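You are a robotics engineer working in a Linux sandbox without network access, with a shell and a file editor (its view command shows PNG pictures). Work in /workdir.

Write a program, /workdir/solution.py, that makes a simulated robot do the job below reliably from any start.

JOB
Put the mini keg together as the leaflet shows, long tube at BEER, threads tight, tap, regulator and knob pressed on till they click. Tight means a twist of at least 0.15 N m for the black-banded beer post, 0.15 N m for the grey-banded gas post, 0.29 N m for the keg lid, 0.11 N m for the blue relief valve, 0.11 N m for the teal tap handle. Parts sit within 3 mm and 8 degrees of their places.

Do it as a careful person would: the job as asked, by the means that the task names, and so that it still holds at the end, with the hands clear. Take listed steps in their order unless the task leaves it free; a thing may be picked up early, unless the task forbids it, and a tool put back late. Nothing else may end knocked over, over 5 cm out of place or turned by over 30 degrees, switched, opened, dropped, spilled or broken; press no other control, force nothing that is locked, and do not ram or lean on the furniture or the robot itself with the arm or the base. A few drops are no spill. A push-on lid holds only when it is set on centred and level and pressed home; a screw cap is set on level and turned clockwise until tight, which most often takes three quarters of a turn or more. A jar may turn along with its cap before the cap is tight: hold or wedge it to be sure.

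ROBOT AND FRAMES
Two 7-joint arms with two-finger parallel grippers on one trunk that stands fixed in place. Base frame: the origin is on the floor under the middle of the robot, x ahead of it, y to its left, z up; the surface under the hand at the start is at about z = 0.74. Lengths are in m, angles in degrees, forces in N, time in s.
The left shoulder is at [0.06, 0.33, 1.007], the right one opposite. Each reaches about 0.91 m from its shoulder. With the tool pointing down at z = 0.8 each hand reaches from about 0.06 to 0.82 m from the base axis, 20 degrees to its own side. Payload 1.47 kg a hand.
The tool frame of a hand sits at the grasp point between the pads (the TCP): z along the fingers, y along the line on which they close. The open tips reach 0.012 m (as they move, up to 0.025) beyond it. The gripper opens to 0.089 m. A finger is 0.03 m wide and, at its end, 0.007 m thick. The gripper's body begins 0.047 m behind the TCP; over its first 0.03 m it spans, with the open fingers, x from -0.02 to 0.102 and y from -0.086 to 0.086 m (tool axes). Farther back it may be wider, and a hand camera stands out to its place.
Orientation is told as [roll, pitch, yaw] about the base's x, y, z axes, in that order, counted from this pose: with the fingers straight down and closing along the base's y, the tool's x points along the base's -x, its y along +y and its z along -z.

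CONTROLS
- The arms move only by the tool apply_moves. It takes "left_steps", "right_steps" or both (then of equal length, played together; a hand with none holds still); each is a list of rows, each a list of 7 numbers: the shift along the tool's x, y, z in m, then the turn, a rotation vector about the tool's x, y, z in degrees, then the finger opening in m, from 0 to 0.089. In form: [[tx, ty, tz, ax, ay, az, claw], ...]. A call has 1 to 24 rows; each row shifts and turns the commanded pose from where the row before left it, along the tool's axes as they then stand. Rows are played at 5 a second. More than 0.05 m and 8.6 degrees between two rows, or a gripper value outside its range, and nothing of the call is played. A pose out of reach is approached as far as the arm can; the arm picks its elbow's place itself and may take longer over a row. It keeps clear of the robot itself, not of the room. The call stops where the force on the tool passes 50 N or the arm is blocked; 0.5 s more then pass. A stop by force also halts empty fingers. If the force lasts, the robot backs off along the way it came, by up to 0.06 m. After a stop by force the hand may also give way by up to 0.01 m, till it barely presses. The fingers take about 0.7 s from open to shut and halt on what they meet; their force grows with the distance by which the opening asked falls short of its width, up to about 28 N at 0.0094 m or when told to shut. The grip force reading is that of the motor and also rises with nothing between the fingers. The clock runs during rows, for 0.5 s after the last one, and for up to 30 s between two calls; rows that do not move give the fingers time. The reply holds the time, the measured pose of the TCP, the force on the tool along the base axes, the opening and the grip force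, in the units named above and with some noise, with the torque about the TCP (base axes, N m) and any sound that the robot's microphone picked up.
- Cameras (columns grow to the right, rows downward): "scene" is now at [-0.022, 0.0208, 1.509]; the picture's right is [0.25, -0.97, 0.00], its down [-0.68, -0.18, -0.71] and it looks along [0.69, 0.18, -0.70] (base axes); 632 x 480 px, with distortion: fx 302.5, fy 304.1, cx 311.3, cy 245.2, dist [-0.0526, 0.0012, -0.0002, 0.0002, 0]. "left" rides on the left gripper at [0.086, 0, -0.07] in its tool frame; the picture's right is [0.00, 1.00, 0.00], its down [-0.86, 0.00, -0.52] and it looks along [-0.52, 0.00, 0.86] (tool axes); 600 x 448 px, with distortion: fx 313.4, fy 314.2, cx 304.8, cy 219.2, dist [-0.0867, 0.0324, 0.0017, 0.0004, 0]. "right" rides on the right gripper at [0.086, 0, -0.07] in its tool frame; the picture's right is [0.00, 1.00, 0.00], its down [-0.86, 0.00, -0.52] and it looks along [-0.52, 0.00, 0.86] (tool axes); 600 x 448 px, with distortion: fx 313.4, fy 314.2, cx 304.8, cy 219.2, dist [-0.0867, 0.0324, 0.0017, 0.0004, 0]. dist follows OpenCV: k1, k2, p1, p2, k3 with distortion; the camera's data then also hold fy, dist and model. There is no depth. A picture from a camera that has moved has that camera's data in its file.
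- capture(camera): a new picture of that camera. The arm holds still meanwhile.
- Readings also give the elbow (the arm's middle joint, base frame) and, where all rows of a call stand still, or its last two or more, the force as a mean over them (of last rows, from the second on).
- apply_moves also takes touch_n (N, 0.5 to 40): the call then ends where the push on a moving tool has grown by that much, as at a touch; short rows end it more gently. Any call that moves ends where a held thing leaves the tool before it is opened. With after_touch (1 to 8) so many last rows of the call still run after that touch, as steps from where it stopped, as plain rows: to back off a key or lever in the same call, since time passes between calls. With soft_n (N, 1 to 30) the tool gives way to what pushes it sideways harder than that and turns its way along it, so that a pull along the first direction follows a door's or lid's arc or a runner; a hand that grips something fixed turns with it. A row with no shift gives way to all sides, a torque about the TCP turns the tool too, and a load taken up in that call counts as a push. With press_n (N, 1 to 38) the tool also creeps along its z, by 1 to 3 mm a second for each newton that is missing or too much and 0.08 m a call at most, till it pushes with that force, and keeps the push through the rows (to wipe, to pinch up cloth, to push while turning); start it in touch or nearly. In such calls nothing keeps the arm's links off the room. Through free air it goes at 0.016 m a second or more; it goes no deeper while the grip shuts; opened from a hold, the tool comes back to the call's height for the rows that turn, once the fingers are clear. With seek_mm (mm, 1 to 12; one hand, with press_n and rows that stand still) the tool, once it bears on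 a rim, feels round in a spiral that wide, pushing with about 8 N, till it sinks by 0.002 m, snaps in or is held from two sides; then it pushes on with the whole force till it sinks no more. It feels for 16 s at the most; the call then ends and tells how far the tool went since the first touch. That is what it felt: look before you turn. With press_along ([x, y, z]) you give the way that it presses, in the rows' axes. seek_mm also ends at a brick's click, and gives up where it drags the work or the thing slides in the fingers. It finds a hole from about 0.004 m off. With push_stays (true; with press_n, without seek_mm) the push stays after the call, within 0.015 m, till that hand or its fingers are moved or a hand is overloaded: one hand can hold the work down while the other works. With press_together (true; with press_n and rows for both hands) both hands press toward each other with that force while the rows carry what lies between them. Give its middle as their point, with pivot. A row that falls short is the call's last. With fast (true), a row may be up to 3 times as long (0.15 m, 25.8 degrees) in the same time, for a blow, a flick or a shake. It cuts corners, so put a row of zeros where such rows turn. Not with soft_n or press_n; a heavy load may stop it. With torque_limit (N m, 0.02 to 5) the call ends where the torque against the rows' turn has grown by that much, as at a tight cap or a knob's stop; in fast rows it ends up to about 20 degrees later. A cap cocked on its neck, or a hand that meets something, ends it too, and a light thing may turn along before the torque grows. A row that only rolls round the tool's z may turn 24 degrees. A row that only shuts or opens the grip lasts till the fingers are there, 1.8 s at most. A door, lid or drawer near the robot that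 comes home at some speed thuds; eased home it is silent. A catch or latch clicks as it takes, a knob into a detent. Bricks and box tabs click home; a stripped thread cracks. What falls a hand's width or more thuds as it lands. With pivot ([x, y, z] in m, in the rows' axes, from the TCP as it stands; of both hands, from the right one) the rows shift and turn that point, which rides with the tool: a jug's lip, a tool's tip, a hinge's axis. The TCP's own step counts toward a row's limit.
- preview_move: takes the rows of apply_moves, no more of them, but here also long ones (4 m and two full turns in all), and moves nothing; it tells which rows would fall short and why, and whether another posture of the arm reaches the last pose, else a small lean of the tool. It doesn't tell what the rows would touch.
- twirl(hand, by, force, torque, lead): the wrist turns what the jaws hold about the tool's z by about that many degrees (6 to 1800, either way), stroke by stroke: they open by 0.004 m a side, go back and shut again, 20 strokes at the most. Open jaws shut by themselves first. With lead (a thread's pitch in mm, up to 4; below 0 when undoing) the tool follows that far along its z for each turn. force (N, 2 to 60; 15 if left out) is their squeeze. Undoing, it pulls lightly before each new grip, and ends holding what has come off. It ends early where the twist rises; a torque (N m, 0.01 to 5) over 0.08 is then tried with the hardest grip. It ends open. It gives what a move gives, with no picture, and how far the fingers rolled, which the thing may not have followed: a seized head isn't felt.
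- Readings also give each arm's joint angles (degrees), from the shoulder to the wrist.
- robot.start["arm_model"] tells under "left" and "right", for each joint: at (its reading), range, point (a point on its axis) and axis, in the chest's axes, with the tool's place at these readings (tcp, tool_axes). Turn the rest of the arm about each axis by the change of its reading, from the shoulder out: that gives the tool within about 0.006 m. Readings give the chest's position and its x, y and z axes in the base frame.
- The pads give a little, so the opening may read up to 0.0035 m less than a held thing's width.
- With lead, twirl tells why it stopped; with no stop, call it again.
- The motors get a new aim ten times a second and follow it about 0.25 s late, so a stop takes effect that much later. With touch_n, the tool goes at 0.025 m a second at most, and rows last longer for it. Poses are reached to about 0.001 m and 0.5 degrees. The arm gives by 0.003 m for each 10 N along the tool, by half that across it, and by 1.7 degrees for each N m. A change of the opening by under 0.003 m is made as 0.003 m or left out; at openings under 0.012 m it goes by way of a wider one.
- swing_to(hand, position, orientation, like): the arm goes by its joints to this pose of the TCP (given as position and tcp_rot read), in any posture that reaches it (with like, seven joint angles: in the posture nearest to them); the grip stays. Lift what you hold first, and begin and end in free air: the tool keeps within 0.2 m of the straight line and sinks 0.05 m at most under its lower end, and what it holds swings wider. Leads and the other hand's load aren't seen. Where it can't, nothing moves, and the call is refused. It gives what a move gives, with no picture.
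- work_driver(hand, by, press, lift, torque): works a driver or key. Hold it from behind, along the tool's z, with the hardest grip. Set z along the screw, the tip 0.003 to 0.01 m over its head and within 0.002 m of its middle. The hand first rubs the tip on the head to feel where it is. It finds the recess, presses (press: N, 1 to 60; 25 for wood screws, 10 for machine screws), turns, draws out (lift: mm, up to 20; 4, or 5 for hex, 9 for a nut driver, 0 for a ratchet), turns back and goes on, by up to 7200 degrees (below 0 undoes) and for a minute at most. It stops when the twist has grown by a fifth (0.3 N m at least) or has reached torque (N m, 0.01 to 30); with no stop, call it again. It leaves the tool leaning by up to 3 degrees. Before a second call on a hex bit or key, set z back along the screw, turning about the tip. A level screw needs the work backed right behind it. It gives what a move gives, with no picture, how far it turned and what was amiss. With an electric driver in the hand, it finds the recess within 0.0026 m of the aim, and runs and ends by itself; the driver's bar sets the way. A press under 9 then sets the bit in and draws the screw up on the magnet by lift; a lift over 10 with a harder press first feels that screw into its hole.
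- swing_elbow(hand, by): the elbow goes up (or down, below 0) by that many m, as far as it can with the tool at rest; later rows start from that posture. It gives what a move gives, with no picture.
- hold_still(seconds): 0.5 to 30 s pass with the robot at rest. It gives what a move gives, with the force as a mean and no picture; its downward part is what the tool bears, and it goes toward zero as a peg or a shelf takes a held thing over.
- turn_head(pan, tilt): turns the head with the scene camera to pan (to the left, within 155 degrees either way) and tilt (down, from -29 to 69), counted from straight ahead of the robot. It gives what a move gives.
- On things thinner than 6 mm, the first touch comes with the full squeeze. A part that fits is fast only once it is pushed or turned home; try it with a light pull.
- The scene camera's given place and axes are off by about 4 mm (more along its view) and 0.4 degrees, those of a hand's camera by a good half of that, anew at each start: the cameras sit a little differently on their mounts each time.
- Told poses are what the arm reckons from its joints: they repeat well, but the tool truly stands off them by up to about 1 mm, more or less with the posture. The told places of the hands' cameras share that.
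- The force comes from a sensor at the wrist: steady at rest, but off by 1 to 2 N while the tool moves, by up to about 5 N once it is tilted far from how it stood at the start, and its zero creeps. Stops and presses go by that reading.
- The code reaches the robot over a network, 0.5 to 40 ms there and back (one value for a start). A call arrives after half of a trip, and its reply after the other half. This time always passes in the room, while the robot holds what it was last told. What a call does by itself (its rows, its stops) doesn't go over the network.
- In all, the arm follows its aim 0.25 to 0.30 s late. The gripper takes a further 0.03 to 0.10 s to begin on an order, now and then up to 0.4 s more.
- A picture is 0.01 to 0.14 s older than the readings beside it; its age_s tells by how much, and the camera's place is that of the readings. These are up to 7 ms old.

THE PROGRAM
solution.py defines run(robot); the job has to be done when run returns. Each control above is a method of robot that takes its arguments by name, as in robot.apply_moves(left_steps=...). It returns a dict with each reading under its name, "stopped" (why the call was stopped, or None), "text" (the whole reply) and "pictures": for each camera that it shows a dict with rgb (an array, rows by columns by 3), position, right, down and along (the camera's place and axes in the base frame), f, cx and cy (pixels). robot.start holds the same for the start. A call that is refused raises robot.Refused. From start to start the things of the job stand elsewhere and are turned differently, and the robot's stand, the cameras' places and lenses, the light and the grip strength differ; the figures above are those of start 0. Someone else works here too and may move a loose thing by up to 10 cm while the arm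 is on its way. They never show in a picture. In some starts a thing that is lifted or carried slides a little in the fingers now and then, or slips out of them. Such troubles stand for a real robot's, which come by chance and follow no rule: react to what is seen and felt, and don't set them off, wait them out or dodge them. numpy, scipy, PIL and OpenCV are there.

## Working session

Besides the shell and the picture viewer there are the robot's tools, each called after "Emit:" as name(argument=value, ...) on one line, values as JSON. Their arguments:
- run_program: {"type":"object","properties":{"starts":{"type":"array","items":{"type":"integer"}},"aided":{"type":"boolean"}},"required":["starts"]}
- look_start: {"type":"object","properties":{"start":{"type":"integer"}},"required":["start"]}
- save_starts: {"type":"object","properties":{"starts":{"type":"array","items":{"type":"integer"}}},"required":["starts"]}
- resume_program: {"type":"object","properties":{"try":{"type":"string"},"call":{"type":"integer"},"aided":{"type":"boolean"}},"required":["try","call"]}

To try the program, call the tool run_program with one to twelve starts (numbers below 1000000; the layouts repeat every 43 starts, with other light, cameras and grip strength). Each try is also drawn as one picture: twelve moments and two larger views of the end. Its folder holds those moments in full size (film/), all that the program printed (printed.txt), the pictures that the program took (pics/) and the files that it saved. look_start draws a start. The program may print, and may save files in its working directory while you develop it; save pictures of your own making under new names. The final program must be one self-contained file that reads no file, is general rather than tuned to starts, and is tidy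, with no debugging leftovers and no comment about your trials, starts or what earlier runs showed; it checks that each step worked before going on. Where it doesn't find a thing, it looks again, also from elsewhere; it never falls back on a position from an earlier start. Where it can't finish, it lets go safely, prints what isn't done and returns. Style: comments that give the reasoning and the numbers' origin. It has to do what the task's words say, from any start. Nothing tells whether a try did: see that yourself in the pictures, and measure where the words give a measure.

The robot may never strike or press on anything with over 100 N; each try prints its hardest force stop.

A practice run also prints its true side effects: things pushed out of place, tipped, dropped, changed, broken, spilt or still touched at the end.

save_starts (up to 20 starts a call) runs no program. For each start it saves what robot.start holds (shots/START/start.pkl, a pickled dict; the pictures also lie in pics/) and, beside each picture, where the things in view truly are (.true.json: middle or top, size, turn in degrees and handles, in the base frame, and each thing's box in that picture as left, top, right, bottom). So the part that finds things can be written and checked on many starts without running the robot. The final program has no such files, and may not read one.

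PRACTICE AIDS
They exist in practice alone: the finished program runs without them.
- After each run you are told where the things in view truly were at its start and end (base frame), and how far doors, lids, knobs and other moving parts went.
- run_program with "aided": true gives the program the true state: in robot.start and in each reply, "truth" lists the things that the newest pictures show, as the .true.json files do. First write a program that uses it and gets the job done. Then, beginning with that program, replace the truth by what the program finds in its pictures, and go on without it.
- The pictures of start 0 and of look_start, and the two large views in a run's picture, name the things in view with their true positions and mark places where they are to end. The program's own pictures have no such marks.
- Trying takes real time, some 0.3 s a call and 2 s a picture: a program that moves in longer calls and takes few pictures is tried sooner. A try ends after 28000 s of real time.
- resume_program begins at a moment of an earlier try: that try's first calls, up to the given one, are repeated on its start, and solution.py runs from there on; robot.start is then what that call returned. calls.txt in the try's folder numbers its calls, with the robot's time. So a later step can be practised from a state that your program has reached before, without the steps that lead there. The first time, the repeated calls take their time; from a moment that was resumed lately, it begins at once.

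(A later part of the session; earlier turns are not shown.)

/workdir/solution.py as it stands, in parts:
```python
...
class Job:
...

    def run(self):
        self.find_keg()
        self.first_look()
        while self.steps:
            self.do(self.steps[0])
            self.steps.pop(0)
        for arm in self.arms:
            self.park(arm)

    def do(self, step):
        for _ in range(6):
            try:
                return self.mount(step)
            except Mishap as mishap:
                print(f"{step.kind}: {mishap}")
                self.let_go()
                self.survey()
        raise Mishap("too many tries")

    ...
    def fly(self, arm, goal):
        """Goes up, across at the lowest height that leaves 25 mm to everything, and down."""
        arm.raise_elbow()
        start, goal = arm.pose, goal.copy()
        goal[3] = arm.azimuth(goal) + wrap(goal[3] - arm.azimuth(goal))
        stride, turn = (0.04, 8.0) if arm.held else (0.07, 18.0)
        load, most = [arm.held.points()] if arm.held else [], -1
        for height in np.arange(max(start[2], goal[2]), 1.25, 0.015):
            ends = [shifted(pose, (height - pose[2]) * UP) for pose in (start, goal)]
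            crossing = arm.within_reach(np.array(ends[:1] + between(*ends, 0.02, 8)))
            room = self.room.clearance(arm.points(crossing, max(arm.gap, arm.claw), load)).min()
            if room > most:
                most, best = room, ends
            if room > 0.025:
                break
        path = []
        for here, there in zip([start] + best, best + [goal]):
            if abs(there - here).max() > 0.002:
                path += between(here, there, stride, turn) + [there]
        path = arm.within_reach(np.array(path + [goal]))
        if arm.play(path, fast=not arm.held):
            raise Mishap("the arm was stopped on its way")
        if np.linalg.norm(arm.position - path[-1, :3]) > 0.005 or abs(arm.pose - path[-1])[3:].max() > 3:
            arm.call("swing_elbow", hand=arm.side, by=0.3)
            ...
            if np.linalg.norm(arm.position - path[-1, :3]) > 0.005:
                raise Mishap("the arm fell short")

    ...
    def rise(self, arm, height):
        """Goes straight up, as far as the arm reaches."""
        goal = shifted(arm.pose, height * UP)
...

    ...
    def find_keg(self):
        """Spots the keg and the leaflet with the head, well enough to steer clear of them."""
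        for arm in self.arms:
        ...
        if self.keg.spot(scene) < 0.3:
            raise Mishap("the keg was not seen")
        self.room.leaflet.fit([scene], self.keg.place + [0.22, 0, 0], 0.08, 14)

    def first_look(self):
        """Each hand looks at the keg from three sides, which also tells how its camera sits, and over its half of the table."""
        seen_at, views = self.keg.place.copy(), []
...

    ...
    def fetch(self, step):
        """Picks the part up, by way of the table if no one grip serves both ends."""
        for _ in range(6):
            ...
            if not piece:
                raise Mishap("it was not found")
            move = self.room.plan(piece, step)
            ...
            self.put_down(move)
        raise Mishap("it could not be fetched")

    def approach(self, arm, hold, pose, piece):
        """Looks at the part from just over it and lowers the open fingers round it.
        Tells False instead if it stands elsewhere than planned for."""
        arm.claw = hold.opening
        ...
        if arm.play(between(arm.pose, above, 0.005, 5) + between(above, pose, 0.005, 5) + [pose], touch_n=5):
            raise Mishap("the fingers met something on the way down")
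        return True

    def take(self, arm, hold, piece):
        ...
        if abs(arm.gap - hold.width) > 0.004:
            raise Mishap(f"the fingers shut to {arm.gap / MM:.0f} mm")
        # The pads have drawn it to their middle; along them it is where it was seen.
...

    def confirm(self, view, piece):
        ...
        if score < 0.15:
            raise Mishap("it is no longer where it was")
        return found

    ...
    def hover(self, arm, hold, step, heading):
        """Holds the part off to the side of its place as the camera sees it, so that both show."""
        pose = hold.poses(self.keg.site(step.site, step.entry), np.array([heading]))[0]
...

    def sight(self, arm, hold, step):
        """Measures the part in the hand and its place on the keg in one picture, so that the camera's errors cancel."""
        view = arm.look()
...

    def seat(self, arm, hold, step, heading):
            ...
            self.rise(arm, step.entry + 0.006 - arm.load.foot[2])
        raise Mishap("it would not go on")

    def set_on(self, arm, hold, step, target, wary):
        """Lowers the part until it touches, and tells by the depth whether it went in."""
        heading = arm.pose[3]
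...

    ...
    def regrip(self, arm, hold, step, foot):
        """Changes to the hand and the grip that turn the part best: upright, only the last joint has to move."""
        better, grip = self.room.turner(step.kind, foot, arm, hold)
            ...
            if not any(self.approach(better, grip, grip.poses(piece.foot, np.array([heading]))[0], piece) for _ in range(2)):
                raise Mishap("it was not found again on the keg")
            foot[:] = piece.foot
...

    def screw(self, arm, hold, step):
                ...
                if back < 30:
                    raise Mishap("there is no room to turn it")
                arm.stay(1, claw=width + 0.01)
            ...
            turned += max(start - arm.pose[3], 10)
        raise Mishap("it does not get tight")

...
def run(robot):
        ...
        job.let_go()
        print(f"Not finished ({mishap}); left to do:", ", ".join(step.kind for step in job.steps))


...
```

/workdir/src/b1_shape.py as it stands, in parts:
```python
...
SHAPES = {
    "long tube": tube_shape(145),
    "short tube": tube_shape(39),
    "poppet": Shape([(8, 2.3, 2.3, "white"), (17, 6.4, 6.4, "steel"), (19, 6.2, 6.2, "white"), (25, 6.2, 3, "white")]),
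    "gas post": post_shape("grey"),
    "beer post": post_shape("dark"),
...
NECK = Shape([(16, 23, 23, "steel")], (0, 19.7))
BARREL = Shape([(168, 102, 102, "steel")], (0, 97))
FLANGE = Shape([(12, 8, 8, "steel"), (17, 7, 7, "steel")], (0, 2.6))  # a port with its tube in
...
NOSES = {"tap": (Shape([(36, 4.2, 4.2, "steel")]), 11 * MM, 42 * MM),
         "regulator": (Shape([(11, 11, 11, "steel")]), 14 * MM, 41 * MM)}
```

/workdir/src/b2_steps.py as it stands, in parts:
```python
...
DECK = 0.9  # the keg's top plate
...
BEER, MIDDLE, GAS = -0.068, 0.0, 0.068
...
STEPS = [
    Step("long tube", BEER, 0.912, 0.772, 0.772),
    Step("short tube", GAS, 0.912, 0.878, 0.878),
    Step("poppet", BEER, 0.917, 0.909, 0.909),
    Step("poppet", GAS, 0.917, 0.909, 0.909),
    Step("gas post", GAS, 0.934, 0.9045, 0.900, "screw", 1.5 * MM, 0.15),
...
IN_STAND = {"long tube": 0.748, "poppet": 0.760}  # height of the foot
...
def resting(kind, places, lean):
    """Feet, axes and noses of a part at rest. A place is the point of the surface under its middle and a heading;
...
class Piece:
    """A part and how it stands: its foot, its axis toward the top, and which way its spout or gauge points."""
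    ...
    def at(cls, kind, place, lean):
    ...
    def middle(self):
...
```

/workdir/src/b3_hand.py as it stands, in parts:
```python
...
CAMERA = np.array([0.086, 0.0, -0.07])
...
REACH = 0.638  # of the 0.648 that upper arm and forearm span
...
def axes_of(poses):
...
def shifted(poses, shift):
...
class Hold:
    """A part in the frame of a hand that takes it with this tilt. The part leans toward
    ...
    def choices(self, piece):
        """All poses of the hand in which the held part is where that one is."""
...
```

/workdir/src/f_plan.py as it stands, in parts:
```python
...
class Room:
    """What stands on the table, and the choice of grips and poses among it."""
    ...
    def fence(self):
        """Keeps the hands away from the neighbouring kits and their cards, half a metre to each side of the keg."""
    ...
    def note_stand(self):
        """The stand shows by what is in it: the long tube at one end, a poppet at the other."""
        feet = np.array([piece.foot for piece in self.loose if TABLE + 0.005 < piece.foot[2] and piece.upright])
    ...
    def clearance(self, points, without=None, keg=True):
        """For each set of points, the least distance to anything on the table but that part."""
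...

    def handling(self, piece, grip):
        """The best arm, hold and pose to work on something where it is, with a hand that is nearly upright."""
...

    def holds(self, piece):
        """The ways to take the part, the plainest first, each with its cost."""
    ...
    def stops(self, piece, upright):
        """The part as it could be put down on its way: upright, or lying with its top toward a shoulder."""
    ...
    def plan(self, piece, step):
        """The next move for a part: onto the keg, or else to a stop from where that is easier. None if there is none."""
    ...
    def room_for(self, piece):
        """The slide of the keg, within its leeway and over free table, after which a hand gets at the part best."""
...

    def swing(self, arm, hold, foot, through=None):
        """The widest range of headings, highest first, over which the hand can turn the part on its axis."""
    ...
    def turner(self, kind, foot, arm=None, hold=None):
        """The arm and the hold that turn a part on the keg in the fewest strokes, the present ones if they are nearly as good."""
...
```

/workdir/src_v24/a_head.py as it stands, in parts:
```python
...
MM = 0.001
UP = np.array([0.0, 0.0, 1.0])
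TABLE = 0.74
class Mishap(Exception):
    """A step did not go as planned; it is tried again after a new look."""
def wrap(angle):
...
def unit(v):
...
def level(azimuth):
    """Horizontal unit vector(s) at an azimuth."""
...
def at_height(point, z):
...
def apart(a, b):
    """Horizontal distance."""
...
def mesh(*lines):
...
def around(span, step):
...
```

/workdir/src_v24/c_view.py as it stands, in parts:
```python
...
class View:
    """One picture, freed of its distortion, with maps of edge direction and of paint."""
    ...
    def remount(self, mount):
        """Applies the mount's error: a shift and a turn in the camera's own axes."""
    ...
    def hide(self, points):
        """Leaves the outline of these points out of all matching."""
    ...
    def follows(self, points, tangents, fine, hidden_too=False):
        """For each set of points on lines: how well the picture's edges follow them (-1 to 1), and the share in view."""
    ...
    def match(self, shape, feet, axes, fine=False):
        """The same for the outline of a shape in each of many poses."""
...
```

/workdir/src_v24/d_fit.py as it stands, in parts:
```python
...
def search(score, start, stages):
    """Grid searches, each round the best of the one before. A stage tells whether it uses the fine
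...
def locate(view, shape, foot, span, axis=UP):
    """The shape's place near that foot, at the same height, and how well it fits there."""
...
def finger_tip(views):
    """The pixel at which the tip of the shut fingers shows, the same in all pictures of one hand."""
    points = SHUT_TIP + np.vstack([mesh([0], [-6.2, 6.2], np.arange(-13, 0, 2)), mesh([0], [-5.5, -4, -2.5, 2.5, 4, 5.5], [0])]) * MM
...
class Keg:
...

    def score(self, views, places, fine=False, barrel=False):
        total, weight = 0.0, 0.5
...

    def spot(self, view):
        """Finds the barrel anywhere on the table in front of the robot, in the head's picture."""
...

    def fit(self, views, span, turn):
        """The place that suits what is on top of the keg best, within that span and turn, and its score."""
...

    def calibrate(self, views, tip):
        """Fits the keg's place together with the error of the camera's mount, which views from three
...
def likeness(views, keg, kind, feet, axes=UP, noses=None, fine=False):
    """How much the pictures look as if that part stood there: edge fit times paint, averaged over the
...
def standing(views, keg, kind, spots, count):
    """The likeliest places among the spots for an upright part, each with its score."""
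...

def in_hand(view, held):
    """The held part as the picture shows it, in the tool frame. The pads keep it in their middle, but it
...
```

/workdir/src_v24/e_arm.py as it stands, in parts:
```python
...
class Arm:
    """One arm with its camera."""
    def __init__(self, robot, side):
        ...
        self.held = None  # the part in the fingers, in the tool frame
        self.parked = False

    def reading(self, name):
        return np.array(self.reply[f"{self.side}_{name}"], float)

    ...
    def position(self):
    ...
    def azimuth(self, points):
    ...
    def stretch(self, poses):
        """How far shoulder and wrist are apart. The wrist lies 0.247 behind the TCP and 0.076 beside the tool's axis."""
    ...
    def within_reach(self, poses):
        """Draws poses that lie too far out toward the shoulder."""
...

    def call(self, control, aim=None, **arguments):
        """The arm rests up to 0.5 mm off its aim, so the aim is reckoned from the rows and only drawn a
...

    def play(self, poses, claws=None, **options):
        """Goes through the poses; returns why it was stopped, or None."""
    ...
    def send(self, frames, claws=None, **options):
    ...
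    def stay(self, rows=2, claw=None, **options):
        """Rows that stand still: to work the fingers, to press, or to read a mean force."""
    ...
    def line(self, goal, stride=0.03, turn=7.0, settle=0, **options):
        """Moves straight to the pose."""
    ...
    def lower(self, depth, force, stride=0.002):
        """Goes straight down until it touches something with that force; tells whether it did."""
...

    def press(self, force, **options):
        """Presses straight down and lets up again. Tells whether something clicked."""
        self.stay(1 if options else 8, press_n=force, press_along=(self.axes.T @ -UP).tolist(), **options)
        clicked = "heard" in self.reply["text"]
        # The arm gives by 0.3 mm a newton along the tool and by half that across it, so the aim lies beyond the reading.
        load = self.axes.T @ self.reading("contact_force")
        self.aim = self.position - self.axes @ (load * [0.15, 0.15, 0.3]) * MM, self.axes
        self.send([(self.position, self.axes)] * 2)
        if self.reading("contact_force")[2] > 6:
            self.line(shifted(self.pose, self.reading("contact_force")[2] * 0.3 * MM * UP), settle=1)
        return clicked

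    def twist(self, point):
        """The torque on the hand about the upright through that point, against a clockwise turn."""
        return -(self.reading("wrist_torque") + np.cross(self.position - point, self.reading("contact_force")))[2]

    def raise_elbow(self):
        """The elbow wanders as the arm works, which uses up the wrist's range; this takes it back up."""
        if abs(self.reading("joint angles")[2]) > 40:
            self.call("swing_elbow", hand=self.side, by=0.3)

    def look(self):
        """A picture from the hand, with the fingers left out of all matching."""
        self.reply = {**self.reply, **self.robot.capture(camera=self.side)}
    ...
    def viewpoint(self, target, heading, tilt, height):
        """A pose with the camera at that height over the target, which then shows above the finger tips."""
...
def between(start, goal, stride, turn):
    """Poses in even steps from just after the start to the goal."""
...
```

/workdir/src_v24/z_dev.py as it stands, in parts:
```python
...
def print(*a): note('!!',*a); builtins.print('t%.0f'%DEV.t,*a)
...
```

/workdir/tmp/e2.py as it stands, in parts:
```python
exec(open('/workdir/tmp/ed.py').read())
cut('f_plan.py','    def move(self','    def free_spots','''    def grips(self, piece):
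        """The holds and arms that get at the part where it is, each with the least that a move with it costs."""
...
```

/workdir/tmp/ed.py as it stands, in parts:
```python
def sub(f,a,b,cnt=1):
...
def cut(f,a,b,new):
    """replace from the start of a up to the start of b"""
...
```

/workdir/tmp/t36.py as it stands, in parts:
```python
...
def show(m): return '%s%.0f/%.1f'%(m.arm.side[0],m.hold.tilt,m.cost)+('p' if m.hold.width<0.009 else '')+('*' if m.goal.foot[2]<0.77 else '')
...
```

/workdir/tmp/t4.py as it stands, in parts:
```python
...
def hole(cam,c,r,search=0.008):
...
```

```bash
cd /workdir; cat > tmp/e3.py <<'E'
exec(open('/workdir/tmp/ed.py').read())
cut('e_arm.py','    def call(self','    def play','''    def call(self, control, aim=None, free=False, **arguments):
        """The aim is reckoned from the rows, since under load the arm stands off it; a stop puts it where the
        tool is. In free air the arm rests within 0.5 mm of it, and it is drawn a third of the way to the reading."""
        try:
            self.reply = getattr(self.robot, control)(**arguments)
        except self.robot.Refused as refusal:
            raise Mishap(f"{control} was refused: {refusal}")
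        self.aim, stopped = (self.position, self.axes), self.reply["stopped"]
        self.clicked |= "click" in self.reply["text"]
        if aim and not stopped:
            shift, turn = self.position - aim[0], Rotation.from_matrix(aim[1].T @ self.axes).as_rotvec()
            if not free:
                self.aim = aim
            elif np.linalg.norm(shift) < 0.002 and np.linalg.norm(turn) < 0.025:
                self.aim = aim[0] + shift / 3, aim[1] @ Rotation.from_rotvec(turn / 3).as_matrix()
        if self.held and "left the tool" in (stopped or ""):
            kind, self.held = self.held.kind, None
            raise Mishap(f"the {kind} slipped out")
        return stopped

''')
sub('e_arm.py','        self.parked = False\n\n    def reading','        self.parked = False\n        self.clicked = False\n\n    def reading')
cut('e_arm.py','    def press(self','    def raise_elbow','''    def press(self, force, **options):
        """Presses straight down and lets up again."""
        self.stay(1 if options else 8, press_n=force, press_along=(self.axes.T @ -UP).tolist(), **options)
        # The arm gives by 0.3 mm a newton along the tool and by half that across it, so the aim lies beyond the reading.
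        load = self.axes.T @ self.reading("contact_force")
        self.aim = self.position - self.axes @ (load * [0.15, 0.15, 0.3]) * MM, self.axes
        self.send([(self.position, self.axes)] * 2)
        if self.reading("contact_force")[2] > 6:
            self.line(shifted(self.pose, self.reading("contact_force")[2] * 0.3 * MM * UP), settle=1)

    def pull(self):
        """Tells by a light pull whether the part in the fingers is fast; if it is not, it ends lifted by 10 mm."""
        down, height = self.pose, self.position[2]
        fast = self.line(shifted(down, 0.01 * UP), 1.25 * MM, touch_n=5) is not None and self.position[2] < height + 0.004
        if fast:
            self.line(np.append(at_height(down, min(height, self.position[2])), down[3:]))
        return fast

    def twist(self, point):
        """The torque on the hand about the upright through that point, against a clockwise turn."""
        return (self.reading("wrist_torque") + np.cross(self.position - point, self.reading("contact_force")))[2]

''')
# ---------------------------------------------------------------- fitting
cut('d_fit.py','    def score(self, views, places','    def spot','''    def add(self, step):
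        if step.kind != "gasket":
            self.tops[step.site] = (FLANGE, DECK) if "tube" in step.kind else (SHAPES[step.kind], step.home)

    def score(self, views, places, fine, features):
        total, weight = 0.0, 0.5
        for view in views:
            for site, (shape, z) in features:
                fit, seen = view.match(shape, self.site(site, z, places), UP, fine)
                total, weight = total + fit * seen, weight + seen
        return total / weight

''')
cut('d_fit.py','    def fit(self, views, span, turn):','    def calibrate','''    def fit(self, views, span, turn, features=None):
        """The place that suits what is on top of the keg best, within that span and turn, and its score."""
        return search(lambda places, fine: self.score(views, places, fine, features or self.tops.items()), self.place,
                      [(False, (span, 1.5 * MM), (span, 1.5 * MM), (turn, 1.5)),
                       (True, (1.2 * MM, 0.4 * MM), (1.2 * MM, 0.4 * MM), (min(turn, 1), 0.5))])

    def follow(self, view, changed):
        """Finds the keg again after it may have slid or turned: by its rim, then by what is on it at the
        sites that have not changed. Tells whether it was seen."""
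        start, rim = self.place, [(MIDDLE, (BARREL, TABLE))]
        self.place, _ = self.fit([view], 0.045, 0, rim)
        self.place, fit = self.fit([view], 0.003, 30, rim + [top for top in self.tops.items() if top[0] != changed])
        if fit < 0.2:
            self.place = start
        return fit >= 0.2

''')
cut('d_fit.py','def in_hand(',None,'''def in_hand(view, hold):
    """The held part as the picture shows it, in the tool frame. The pads keep it in their middle, but it can
    slide down and tip a little between them, and the long tube, which hangs by its thin flange, can lean either way."""
    (position, axes), held = view.hand, hold.piece
    along, height = unit(np.cross(held.axis, [0, 1, 0])), hold.lowest + 0.005
    hangs = held.kind == "long tube"

    def posed(x):
        axis = Rotation.from_rotvec(np.outer(x[:, 2], [0, 1, 0]) + np.outer(x[:, 3], along), degrees=True).apply(held.axis)
        return held.foot + np.outer(x[:, 0], along) + np.outer(height - x[:, 1], held.axis) - axis * height, axis

    def score(x, fine):
        feet, axis = posed(x)
        feet = position + feet @ axes.T
        fit, seen = view.match(held.shape, feet, axis @ axes.T, fine)
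        if hangs:  # a tube's end is little of its outline, but it alone tells the lean toward the camera
            out = level(np.linspace(-60, 60, 7)) @ [unit(along * along[0]), [0, 1, 0], [0, 0, 0]] @ axes.T
            fit += 0.3 * view.follows(feet[:, None] + 3.8 * MM * out, np.cross(axes @ held.axis, out) * MM, fine)[0]
        return fit * np.minimum(seen / 0.6, 1) - 0.02 * ((x[:, :3] / [0.002, 0.003, 3]) ** 2).sum(1)
    coarse = [(0, 1), (7, 0.4), (7, 0.4)] if hangs else [(0.007, MM), (6, 1.5), (0, 1)]
    best, fit = search(score, np.zeros(4), [(False, (0.003, 0.5 * MM), *coarse),
                                            (True, (0.5 * MM, 0.125 * MM), *[(min(span, step), step / 3) for span, step in coarse])])
    feet, axis = posed(best[None])
    return Piece(held.kind, feet[0], axis[0], held.nose) if fit > 0.2 else held


def refit(views, keg, piece, span, turn=180):
    """Fits a part's place within that span and turn. Returns its score and the part."""
    def score(places, fine, nosed=True):
        feet, axes, noses = resting(piece.kind, places, piece.lean)
        return likeness(views, keg, piece.kind, feet, axes, noses if nosed else None)

    def stage(reach, step, *heading):
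        return False, (reach, step), (reach, step), (0, 1), heading
    if piece.lying:
        place, fit = search(score, piece.place, [stage(span, MM, min(turn, 15), 3), stage(MM, 0.5 * MM, 2, 1)])
    else:
        place, fit = search(lambda places, fine: score(places, fine, False), piece.place, [stage(span, 0.7 * MM, 0, 1)])
        if piece.nose is not None:
            place, fit = search(score, place, [stage(MM, MM, turn, 4)])
    return fit, Piece.at(piece.kind, place, piece.lean)
''')
E
python3 tmp/e3.py
cat > src/g_job.py <<'E'


# ---------------------------------------------------------------------------------------------- the work

# Where the camera looks, ahead of the keg and to the arm's side of it: first, and if a part is missing then.
SWEEPS = [((0.15, 0.13), (0.13, 0.34), (-0.01, 0.34), (-0.04, 0.1)), ((0.22, 0.02), (0.2, 0.25), (0.03, 0.46), (-0.13, 0.2))]
# Offsets at which the long tube's tip tries its port, which takes it from about 1 mm off.
PECKS = np.vstack([np.zeros(3), 1.4 * MM * level(np.arange(0, 360, 60.0)), 2.7 * MM * level(np.arange(0, 360, 30.0))])


class Job:
    def __init__(self, robot):
        self.robot = robot
        self.arms = [Arm(robot, "right"), Arm(robot, "left")]
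        self.room = Room(self.arms)
        self.keg = self.room.keg
        self.steps = list(STEPS)  # those still to do
        self.move = None  # the latest one in which a part was taken

    def run(self):
        self.find_keg()
        self.first_look()
        while self.steps:
            self.do(self.steps[0])
            self.keg.add(self.steps.pop(0))
        for arm in self.arms:
            self.park(arm)

    def do(self, step):
        """Works at a step until it has felt right and the part is seen on its place."""
        seated, self.move = None, None
        for arm in self.arms:
            arm.clicked = False
        for _ in range(8):
            try:
                firm = self.finish(step, seated) if seated else self.mount(step)
            except Mishap as mishap:
                print(f"{step.kind}: {mishap}")
                self.let_go()
                firm = False
            felt_twice, seated = firm and seated and step.kind != "gasket", self.inspect(step)
            if felt_twice or firm and seated and seated.foot[2] < step.home + 0.005:
                return
            if not seated:
                self.survey()
                if firm and step.kind in self.missing():  # it is nowhere else, so it is where it was felt
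                    return
        raise Mishap("too many tries")

    # ------------------------------------------------------------------ getting about

    def fly(self, arm, goal):
        """Goes up, across at the lowest height that leaves 25 mm to everything, and down."""
        arm.raise_elbow()
        start, goal = arm.pose, goal.copy()
        goal[3] = arm.azimuth(goal) + wrap(goal[3] - arm.azimuth(goal))
        stride, turn = (0.04, 8.0) if arm.held else (0.07, 18.0)
        load, most = [arm.held.points()] if arm.held else [], -1
        for height in max(start[2], goal[2]) + np.arange(0, 0.45, 0.015):
            ends = [shifted(pose, (height - pose[2]) * UP) for pose in (start, goal)]
            points = arm.points(arm.within_reach(np.array(ends[:1] + between(*ends, 0.02, 8))), max(arm.gap, arm.claw), load)
            room = min(self.room.clearance(points).min(), points[..., 2].min() - TABLE)
            if room > most:
                most, best = room, ends
            if room > 0.025 or height > 1.25:
                break
        path = []
        for here, there in zip([start] + best, best + [goal]):
            if abs(there - here).max() > 0.002:
                path += between(here, there, stride, turn) + [there]
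        path = arm.within_reach(np.array(path + [goal]))
        if arm.play(path, fast=not arm.held, free=True):
            raise Mishap("the arm was stopped on its way")
        if np.linalg.norm(arm.position - path[-1, :3]) > 0.005 or abs(arm.pose - path[-1])[3:].max() > 3:
            arm.call("swing_elbow", hand=arm.side, by=0.3)
            arm.line(path[-1], settle=2, free=True)
            if np.linalg.norm(arm.position - path[-1, :3]) > 0.005:
                raise Mishap("the arm fell short")

    def park(self, arm):
        if not arm.parked:
            self.fly(arm, np.array([0.34, 0.58 * arm.sign, 1.1, arm.sign * 30.0, 0]))
            arm.parked = True

    def travel(self, arm, goal):
        for other in self.arms:
            if other is not arm:
                self.park(other)
        self.fly(arm, goal)

    def rise(self, arm, height):
        """Goes straight up, as far as the arm reaches."""
        goal = shifted(arm.pose, height * UP)
        while arm.stretch(goal) > REACH + 0.005 and goal[2] > arm.position[2] + 0.01:
            goal[2] -= 0.005
        arm.line(goal, stride=0.02, free=True)

    def let_go(self):
        """Puts a carried part back where it came from, and opens and lifts the hands."""
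        for arm in self.arms:
            if arm.held:
                try:
                    self.put_down(self.move._replace(goal=self.move.piece, place=self.move.pick))
                except Mishap:
                    arm.held = None
            if not arm.parked:
                arm.stay(1, claw=max(arm.claw, arm.gap + 0.012))
                self.rise(arm, 0.04)

    # ------------------------------------------------------------------ looking round

    def find_keg(self):
        """Spots the keg and the leaflet with the head, well enough to steer clear of them."""
        for arm in self.arms:
            arm.claw = 0.0
            self.park(arm)
        self.robot.turn_head(pan=0, tilt=50)
        scene = View(self.robot.capture(camera="scene")["pictures"]["scene"])
        if self.keg.spot(scene) < 0.3:
            raise Mishap("the keg was not seen")
        return scene

    def first_look(self):
        """Each hand looks at the keg from three sides, which also tells how its camera sits, and over its half of the table."""
        self.room.leaflet.fit([self.find_keg()], self.keg.place + [0.22, 0, 0], 0.08, 14)
        seen_at, views = self.keg.place.copy(), []
        for arm in self.arms:
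            target, close = self.keg.site(MIDDLE, DECK + 0.012), []
            for turn, tilt, height in ((-100, 0, 0.2), (100, 0, 0.2), (0, 20, 0.17)):
                self.travel(arm, arm.viewpoint(target, arm.azimuth(target) + turn, tilt, height))
                close.append(arm.look())
            self.keg.place, _ = self.keg.fit(close, 0.018, 9)
            wide = self.sweep(arm, SWEEPS[0])
            arm.mount = self.keg.calibrate(close, finger_tip(wide))
            for view in wide:
                view.remount(arm.mount)
            views += close + wide
        # The head sees the leaflet off by as much as the keg.
        self.room.leaflet.fit(views, self.room.leaflet.place + (self.keg.place - seen_at) * [1, 1, 0], 0.008, 2)
        self.room.fence()
        self.take_stock(views)

    def sweep(self, arm, targets):
        """Pictures of the arm's half of the table."""
        views, arm.claw = [], 0.0
        for ahead, aside in targets:
            self.travel(arm, arm.viewpoint(self.keg.site(MIDDLE, TABLE) + [ahead, aside * arm.sign, 0], 0.0, 22.0, 0.38))
            views.append(arm.look())
        return views

    def missing(self):
        wanted = [step.kind for step in self.steps]
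        for piece in self.room.loose:
            wanted.remove(piece.kind)
        return wanted

    def survey(self):
        """Looks over the table anew, and from other places too if the part that is due is not seen."""
        views = []
        for targets in SWEEPS:
            for arm in sorted(self.arms, key=lambda arm: arm.parked):
                views += self.sweep(arm, targets)
            self.take_stock(views)
            if self.steps[0].kind not in self.missing():
                break

    def take_stock(self, views):
        wanted = [step.kind for step in self.steps]
        spots = self.keg.site(MIDDLE, TABLE) + mesh(around(0.26, 0.004), around(0.48, 0.004), [0])
        spots = spots[(apart(spots, self.keg.place) > 0.105) & (self.room.leaflet.clearance(spots[:, None]) > 0.005)]
        found = []
        for kind in dict.fromkeys(wanted):
            for lift in (IN_STAND[kind] - TABLE, 0) if kind in IN_STAND else (0,):
                found += standing(views, self.keg, kind, spots + lift * UP, 4)
        self.room.loose = []
        for score, piece in sorted(found, key=lambda pair: -pair[0]):
            if score > 0.12 and piece.kind in wanted and all(apart(piece.foot, other.foot) > 0.015 for other in self.room.loose):
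                wanted.remove(piece.kind)
                self.room.loose.append(piece)
        self.room.note_stand()

    def view_keg(self, arm, changed=None):
        """Looks down on the keg and finds its place anew; with the head first if it is not where it was."""
        for _ in range(2):
            height = 0.2 + (arm.held.shape.height if arm.held else 0)
            arm.claw = 0.0
            self.travel(arm, arm.viewpoint(self.keg.site(MIDDLE, DECK + 0.03), 0.0, 20.0, height))
            view = arm.look()
            if arm.held:
                view.hide(arm.load.points())
            if self.keg.follow(view, changed):
                return view
            self.find_keg()
        raise Mishap("the keg was not found again")

    def inspect(self, step):
        """The part as it is seen on its place on the keg, or None."""
        view = self.view_keg(min(self.arms, key=lambda arm: arm.parked), step.site)
        if not self.move:
            return None
        feet = self.keg.site(step.site, step.home) + mesh(around(0.0015, 0.5 * MM), around(0.0015, 0.5 * MM), np.arange(0, 0.012, MM))
        shape = SHAPES[step.kind]
        if "tube" in step.kind:
            return Piece(step.kind, feet[0])
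        fit, seen = view.match(shape, feet, UP, True)
        fit -= 10 * (feet[:, 2] - step.home) + 30 * apart(feet, self.keg.site(step.site, 0))
        self.seen = fit.max()
        return Piece(step.kind, feet[fit.argmax()]) if fit.max() > 0.2 else None

    # ------------------------------------------------------------------ taking and putting down

    def fetch(self, step):
        """Picks the part up, by way of the table if no one grip serves both ends."""
        for _ in range(8):
            pieces = [piece for piece in self.room.loose if piece.kind == step.kind]
            if not pieces:
                raise Mishap("it was not found")
            move = self.room.plan(pieces[0], step) or self.make_room(pieces[0])
            if move and self.approach(move.arm, move.hold, move.pick, move.piece):
                self.take(move)
                if move.goal.foot[2] > TABLE + 0.031:
                    return move
                self.put_down(move)
        raise Mishap("it could not be fetched")

    def make_room(self, piece):
        """Slides the keg away from a part that no hand gets at, or else gives the move that takes a neighbour away."""
        shift = self.room.room_for(piece)
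        if shift is None:
            move = self.room.clearing(piece)
            if not move:
                raise Mishap("no hand gets at it")
            return move
        width = 2 * (NECK if self.keg.tops[MIDDLE][0] is NECK else SHAPES["lid"]).radius
        arm, hold, pose = self.room.handling(Piece("lid", self.keg.site(MIDDLE, DECK)), (width / MM, 8), shift)
        arm.claw = hold.opening
        self.travel(arm, shifted(pose, hold.rise * UP))
        self.descend(arm, hold, pose)
        self.grasp(arm, width)
        # Its weight is 18 N; bearing half of that keeps it from tipping.
        arm.play(between(shifted(arm.pose, 0.002 * UP), shifted(arm.pose, shift + 0.002 * UP), 0.003, 1))
        arm.line(shifted(arm.pose, -0.002 * UP), settle=1)
        self.keg.place = self.keg.place + shift
        self.release(arm, hold)
        self.view_keg(arm)
        return None

    def approach(self, arm, hold, pose, piece):
        """Looks at the part from just over it and lowers the open fingers round it.
        Tells False instead if it stands elsewhere than planned for."""
        arm.claw = hold.opening
        self.travel(arm, shifted(pose, hold.rise * UP))
        found = self.confirm(arm.look(), piece)
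        turned, moved = wrap(found.heading - piece.heading) * (piece.lying or piece.nose is not None), apart(found.middle, piece.middle)
        piece.foot, piece.axis, piece.nose = found.foot, found.axis, found.nose
        if moved > 0.005 or abs(turned) > 10:
            return False
        heading = arm.pose[3] + turned
        self.descend(arm, hold, hold.poses(piece.foot, np.array([heading]), hold.tilt - pose[4])[0])
        return True

    def confirm(self, view, piece):
        score, found = refit([view], self.keg, piece, 0.008)
        if score < 0.15:
            raise Mishap("it is no longer where it was")
        return found

    def descend(self, arm, hold, pose):
        pose[3] = arm.pose[3] + wrap(pose[3] - arm.pose[3])
        above = shifted(pose, (hold.rise - 0.01) * UP)
        if arm.play(between(arm.pose, above, 0.005, 5) + between(above, pose, 0.005, 5) + [pose], touch_n=5, free=True):
            if arm.position[2] > pose[2] + 0.002:
                raise Mishap("the fingers met something on the way down")

    def grasp(self, arm, width, claw=0.0):
        arm.stay(1, claw=claw)
        if abs(arm.gap - width) > 0.005:
            raise Mishap(f"the fingers shut to {arm.gap / MM:.0f} mm")

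    def take(self, move):
        arm, hold, self.move = move.arm, move.hold, move
        self.grasp(arm, hold.width)
        # The pads have drawn it to their middle; along them it is where it was seen.
        taken = move.piece.moved(arm.axes.T, -arm.axes.T @ arm.position)
        taken.foot[1], taken.axis = hold.piece.foot[1], unit(taken.axis * [1, 0, 1])
        arm.held = hold.piece = taken
        self.room.loose.remove(move.piece)
        self.rise(arm, 0.035)

    def put_down(self, move):
        arm = move.arm
        self.fly(arm, shifted(move.place, 0.03 * UP))
        arm.lower(0.034, 2.5)
        load = arm.load
        self.room.loose.insert(0, Piece.at(load.kind, np.array([*load.middle[:2], move.goal.place[2], load.heading]),
                                           np.copysign(move.goal.lean, load.lean)))
        self.release(arm, move.hold)

    def release(self, arm, hold):
        arm.held = None
        arm.stay(1, claw=hold.opening - 0.004)
        self.rise(arm, hold.rise)

    # ------------------------------------------------------------------ onto the keg

    def mount(self, step):
        """Fetches the part, sets it on and makes it fast. Tells whether that felt right."""
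        move = self.fetch(step)
        arm, hold = move.arm, move.hold
        self.seat(arm, hold, step, move.place[3])
        if step.fixing == "screw":
            return self.screw(step, arm.load.foot, arm, hold)
        if step.fixing == "snap":
            arm.press(26)
        self.release(arm, hold)
        return step.fixing != "snap" or arm.clicked

    def finish(self, step, piece):
        """Makes a part fast that is already on its place: turns it on, or presses it down with the
        finger tips, which also feel whether its top is where it belongs."""
        if step.fixing == "screw":
            return self.screw(step, piece.foot)
        arm, hold, pose = self.room.handling(piece, (0, piece.shape.height / MM + 3))
        arm.claw = 0.0
        self.travel(arm, shifted(pose, 0.02 * UP))
        arm.lower(0.027 + piece.foot[2] - step.home, 3)
        arm.press(28 if step.fixing else 6)
        home = abs(arm.position[2] - pose[2] + 0.003 + piece.foot[2] - step.home) < 0.002
        self.rise(arm, 0.03)
        return home and (not step.fixing or any(arm.clicked for arm in self.arms))

    def hover(self, arm, hold, step, heading):
        """Holds the part off to the side of its place as the camera sees it, so that both show."""
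        pose = hold.poses(self.keg.site(step.site, step.entry), np.array([heading]))[0]
        sight = unit(hold.piece.foot - CAMERA)
        aside = axes_of(pose) @ np.cross(sight, [0, 1, 0]) * (min(self.keg.tops[step.site][0].radius, 0.023) + max(hold.piece.shape.radius, 0.014))
        if step.kind == "long tube":  # its end has to show against bare steel: behind the port, away from the labels
            aside = 0.022 * level(heading + 90)
            aside *= np.sign(aside @ (self.keg.site(MIDDLE, 0) + 0.07 * level(self.keg.place[2]) - pose[:3]))
        self.fly(arm, shifted(pose, aside + (0.012 + max(0, -aside[2])) * UP))

    def sight(self, arm, hold, step):
        """Measures the part in the hand and its place on the keg in one picture, so that the camera's errors cancel."""
        view = arm.look()
        arm.held = hold.piece = in_hand(view, hold)
        view.hide(arm.load.points())
        place, fit = self.keg.fit([view], 0.003, 0)
        if fit > 0.25:
            self.keg.place = place
        shape, z = self.keg.tops[step.site]
        foot, fit = locate(view, shape, self.keg.site(step.site, z), 0.0014)
        return (foot + self.keg.site(step.site, z)) / 2 if fit > 0.25 else self.keg.site(step.site, z)

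    def seat(self, arm, hold, step, heading):
        """Sets the part on its place, and a threaded one into its thread. After a miss it looks at the
        keg anew, and from the third try on it aims round the place."""
        for attempt, miss in enumerate([np.zeros(3)] * 2 + list(2.5 * MM * level(np.array([0, 180, 90, 270.0]) + heading))):
            if attempt in (1, 4):
                self.view_keg(arm)
            self.hover(arm, hold, step, heading)
            target = self.sight(arm, hold, step) + miss
            if self.set_on(arm, hold, step, target, attempt > 0):
                if step.fixing != "screw" or self.catch_thread(arm, hold, step):
                    return
            arm.stay(1, claw=0.0)
            if arm.line(shifted(arm.pose, max(step.entry + 0.008 - arm.load.foot[2], 0) * UP), 0.002, touch_n=7):
                arm.held = None
                raise Mishap("it is stuck on its place")
        raise Mishap("it would not go on")

    def set_on(self, arm, hold, step, target, wary):
        """Lowers the part until it touches, and tells by the depth whether it went in."""
        heading, goal = arm.pose[3], self.room.goal(step, hold)
        if step.kind in NOSES:
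            heading += wrap(hold.heading(goal.nose) - heading)
        rest = goal.foot[2]
        over = hold.poses(at_height(target, step.entry + 0.006), np.array([heading]))[0]
        beside = shifted(over, max(0, arm.pose[2] - over[2]) * UP)
        arm.play(between(arm.pose, beside, 0.02, 7) + between(beside, over, 0.01, 7) + [over], free=True)
        if step.kind == "long tube":
            # Too long a lever to push or feel round with. Once its tip is in, it goes down along its own axis.
            for peck in PECKS:
                arm.play([shifted(arm.pose, (over[2] - 0.003 - arm.pose[2]) * UP)] + [shifted(over, peck - 0.003 * UP)] * 2, free=True)
                if not arm.lower(0.009, 2.5, 1.3 * MM):
                    axis = arm.load.axis
                    arm.line(shifted(arm.pose, axis * (rest - arm.load.foot[2]) / axis[2]), 0.005, touch_n=8)
                    break
        else:
            # A push slides it in over the chamfers; from farther off it has to feel for the hole.
            arm.lower(step.entry + 0.006 - rest + (0.004 if step.fixing else 0.001), 7)
            if arm.load.foot[2] > rest + 0.003 or (wary and step.fixing == "screw"):
                arm.press(8, seek_mm=4)
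        return arm.load.foot[2] < rest + 0.003

    # ------------------------------------------------------------------ threads

    def catch_thread(self, arm, hold, step):
        """Gives the part its first stroke, and tells whether the thread holds it."""
        foot = arm.load.foot
        _, low = self.room.swing(arm, hold, foot, arm.pose[3])
        arm.stay(1, claw=arm.gap - 0.005)
        self.stroke(arm, hold, step, foot, low)
        return arm.pull()

    def regrip(self, step, foot, arm, hold):
        """Changes to the hand and the grip that turn the part best: upright, only the last joint has to move."""
        better, grip = self.room.turner(step.kind, foot, arm, hold)
        if grip is not hold:
            piece, (heading, _) = Piece(step.kind, foot), self.room.swing(better, grip, foot)
            if hold:
                heading -= (heading - arm.pose[3]) % 60 * ("post" in step.kind)  # onto flats of the hexagon
                self.release(arm, hold)
            if not any(self.approach(better, grip, grip.poses(piece.foot, np.array([heading]))[0], piece) for _ in range(2)):
                raise Mishap("it was not found again on the keg")
            foot[:] = piece.foot
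            self.grasp(better, grip.width, grip.width - 0.005)
        return better, grip

    def screw(self, step, foot, arm=None, hold=None):
        """Turns the part clockwise stroke by stroke, fast and with a light grip until the twist rises, and then tight."""
        if arm:
            arm.held = None
        arm, hold = self.regrip(step, foot, arm, hold)
        high, low = self.room.swing(arm, hold, foot, arm.pose[3])
        turned, width = 0.0, arm.gap
        while turned < 2400:
            if arm.pose[3] < low + 40:
                back = high - arm.pose[3]
                back -= back % 60 * ("post" in step.kind)
                if back < 30:
                    raise Mishap("there is no room to turn it")
                arm.stay(1, claw=width + 0.01)
                headings = arm.pose[3] + np.linspace(0, back, 1 + int(np.ceil(back / 20)))
                arm.play(hold.poses(foot, np.append(headings[1:], [headings[-1]] * 2)), fast=True, free=True)
            self.grasp(arm, width, width - 0.004)
            start = arm.pose[3]
            if self.stroke(arm, hold, step, foot, low) and arm.pose[3] > low + 15 and self.tighten(arm, hold, step, foot, low, width):
                self.release(arm, hold)
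                return True
            turned += max(start - arm.pose[3], 30)
        raise Mishap("it does not get tight")

    def stroke(self, arm, hold, step, foot, low):
        """Turns down to that heading, following the thread. Tells whether the twist stopped it:
        0.07 N m is more than a free thread takes and less than the light grip passes on."""
        start, stride = arm.pose[3], 23.5 if abs(hold.tilt) < 2 else 12
        headings = np.linspace(start, low, 1 + max(1, int(np.ceil((start - low) / stride))))[1:]
        feet = foot - np.outer(np.minimum((start - headings) / 360 * step.pitch, max(0, foot[2] - step.home)), UP)
        stopped = arm.play(hold.poses(feet, headings), torque_limit=0.07, fast=True)
        foot[2] -= min((start - arm.pose[3]) / 360 * step.pitch, max(0, foot[2] - step.home))
        return stopped is not None

    def tighten(self, arm, hold, step, foot, low, width):
        """Turns on with the hardest grip, a few degrees at a time and with the twist read at rest. Tells whether
        it reached 1.3 times what is asked, or, where the pads or the keg slip before that, at least 1.1 times."""
        arm.stay(1, claw=width + 0.008)
        slack, twists = arm.twist(foot), [0.0]
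        self.grasp(arm, width)
        while arm.pose[3] > low and max(twists) < 1.3 * step.twist:
            if len(twists) > 7 and max(twists[-7:]) < max(twists[:-7]) + 0.01:
                return max(twists) > 1.1 * step.twist
            turned = arm.pose - [0, 0, 0, 3 if twists[-1] < 0.7 * step.twist else 1, 0]
            arm.play(hold.poses(foot, turned[3:4]))
            twists.append(arm.twist(foot) - slack)
        return max(twists) >= 1.3 * step.twist


def run(robot):
    job = Job(robot)
    try:
        job.run()
    except Mishap as mishap:
        job.let_go()
        print(f"Not finished ({mishap}); left to do:", ", ".join(step.kind for step in job.steps))
E
cat > tmp/e4.py <<'E'
exec(open('/workdir/tmp/ed.py').read())
sub('g_job.py','''    def run(self):
        self.find_keg()
''','''    def run(self):
''')
cut('f_plan.py','    def handling(','    def holds(','''    def handling(self, piece, grip, shift=np.zeros(3)):
        """The best arm, hold and pose to work on something where it is and after that shift, with a nearly upright hand."""
        options = []
        for arm in self.arms:
            for hold in (Hold(piece.kind, tilt, grip) for tilt in (0, 5, 10, 20)):
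                poses = hold.choices(piece)
                costs = self.costs(arm, poses, hold, hold.rise) + 100 * (arm.stretch(shifted(poses, shift + hold.rise * UP)) - REACH).clip(0)
                options.append((costs.min() + hold.tilt / 4 + 0.5 * arm.parked, arm, hold, poses[costs.argmin()]))
        cost, *best = min(options, key=lambda option: option[0])
        if np.isinf(cost):
            raise Mishap(f"there is no room for a hand at the {piece.kind}")
        return best

''')
sub('f_plan.py','    def swing(self','''    def clearing(self, piece):
        """The move that takes a neighbour out of a part's way, or None."""
        loose = self.loose
        for other in sorted(loose, key=lambda other: apart(other.middle, piece.middle))[1:4]:
            self.loose = [one for one in loose if one is not other]
            helps, self.loose = any(self.grips(piece)), loose
            if helps and other.place[2] < TABLE + 0.005:
                grips = list(self.grips(other))
                moves = [move for move in (self.move(other, grips, stop) for stop in self.stops(other, other.upright)) if move]
                if moves:
                    return min(moves, key=lambda move: move.cost)
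        return None

    def swing(self''')
E
python3 tmp/e4.py; grep -h "heard\|click" runs/02[34]*/log.txt | sed 's/.*q7=[-0-9]* *//' | cut -c1-200 | sort | uniq -c | sort -rn | head -20
```

```text
      5 heard: snap
      4 heard: thud
      1 row 11: the held thing left the tool heard: thud
```

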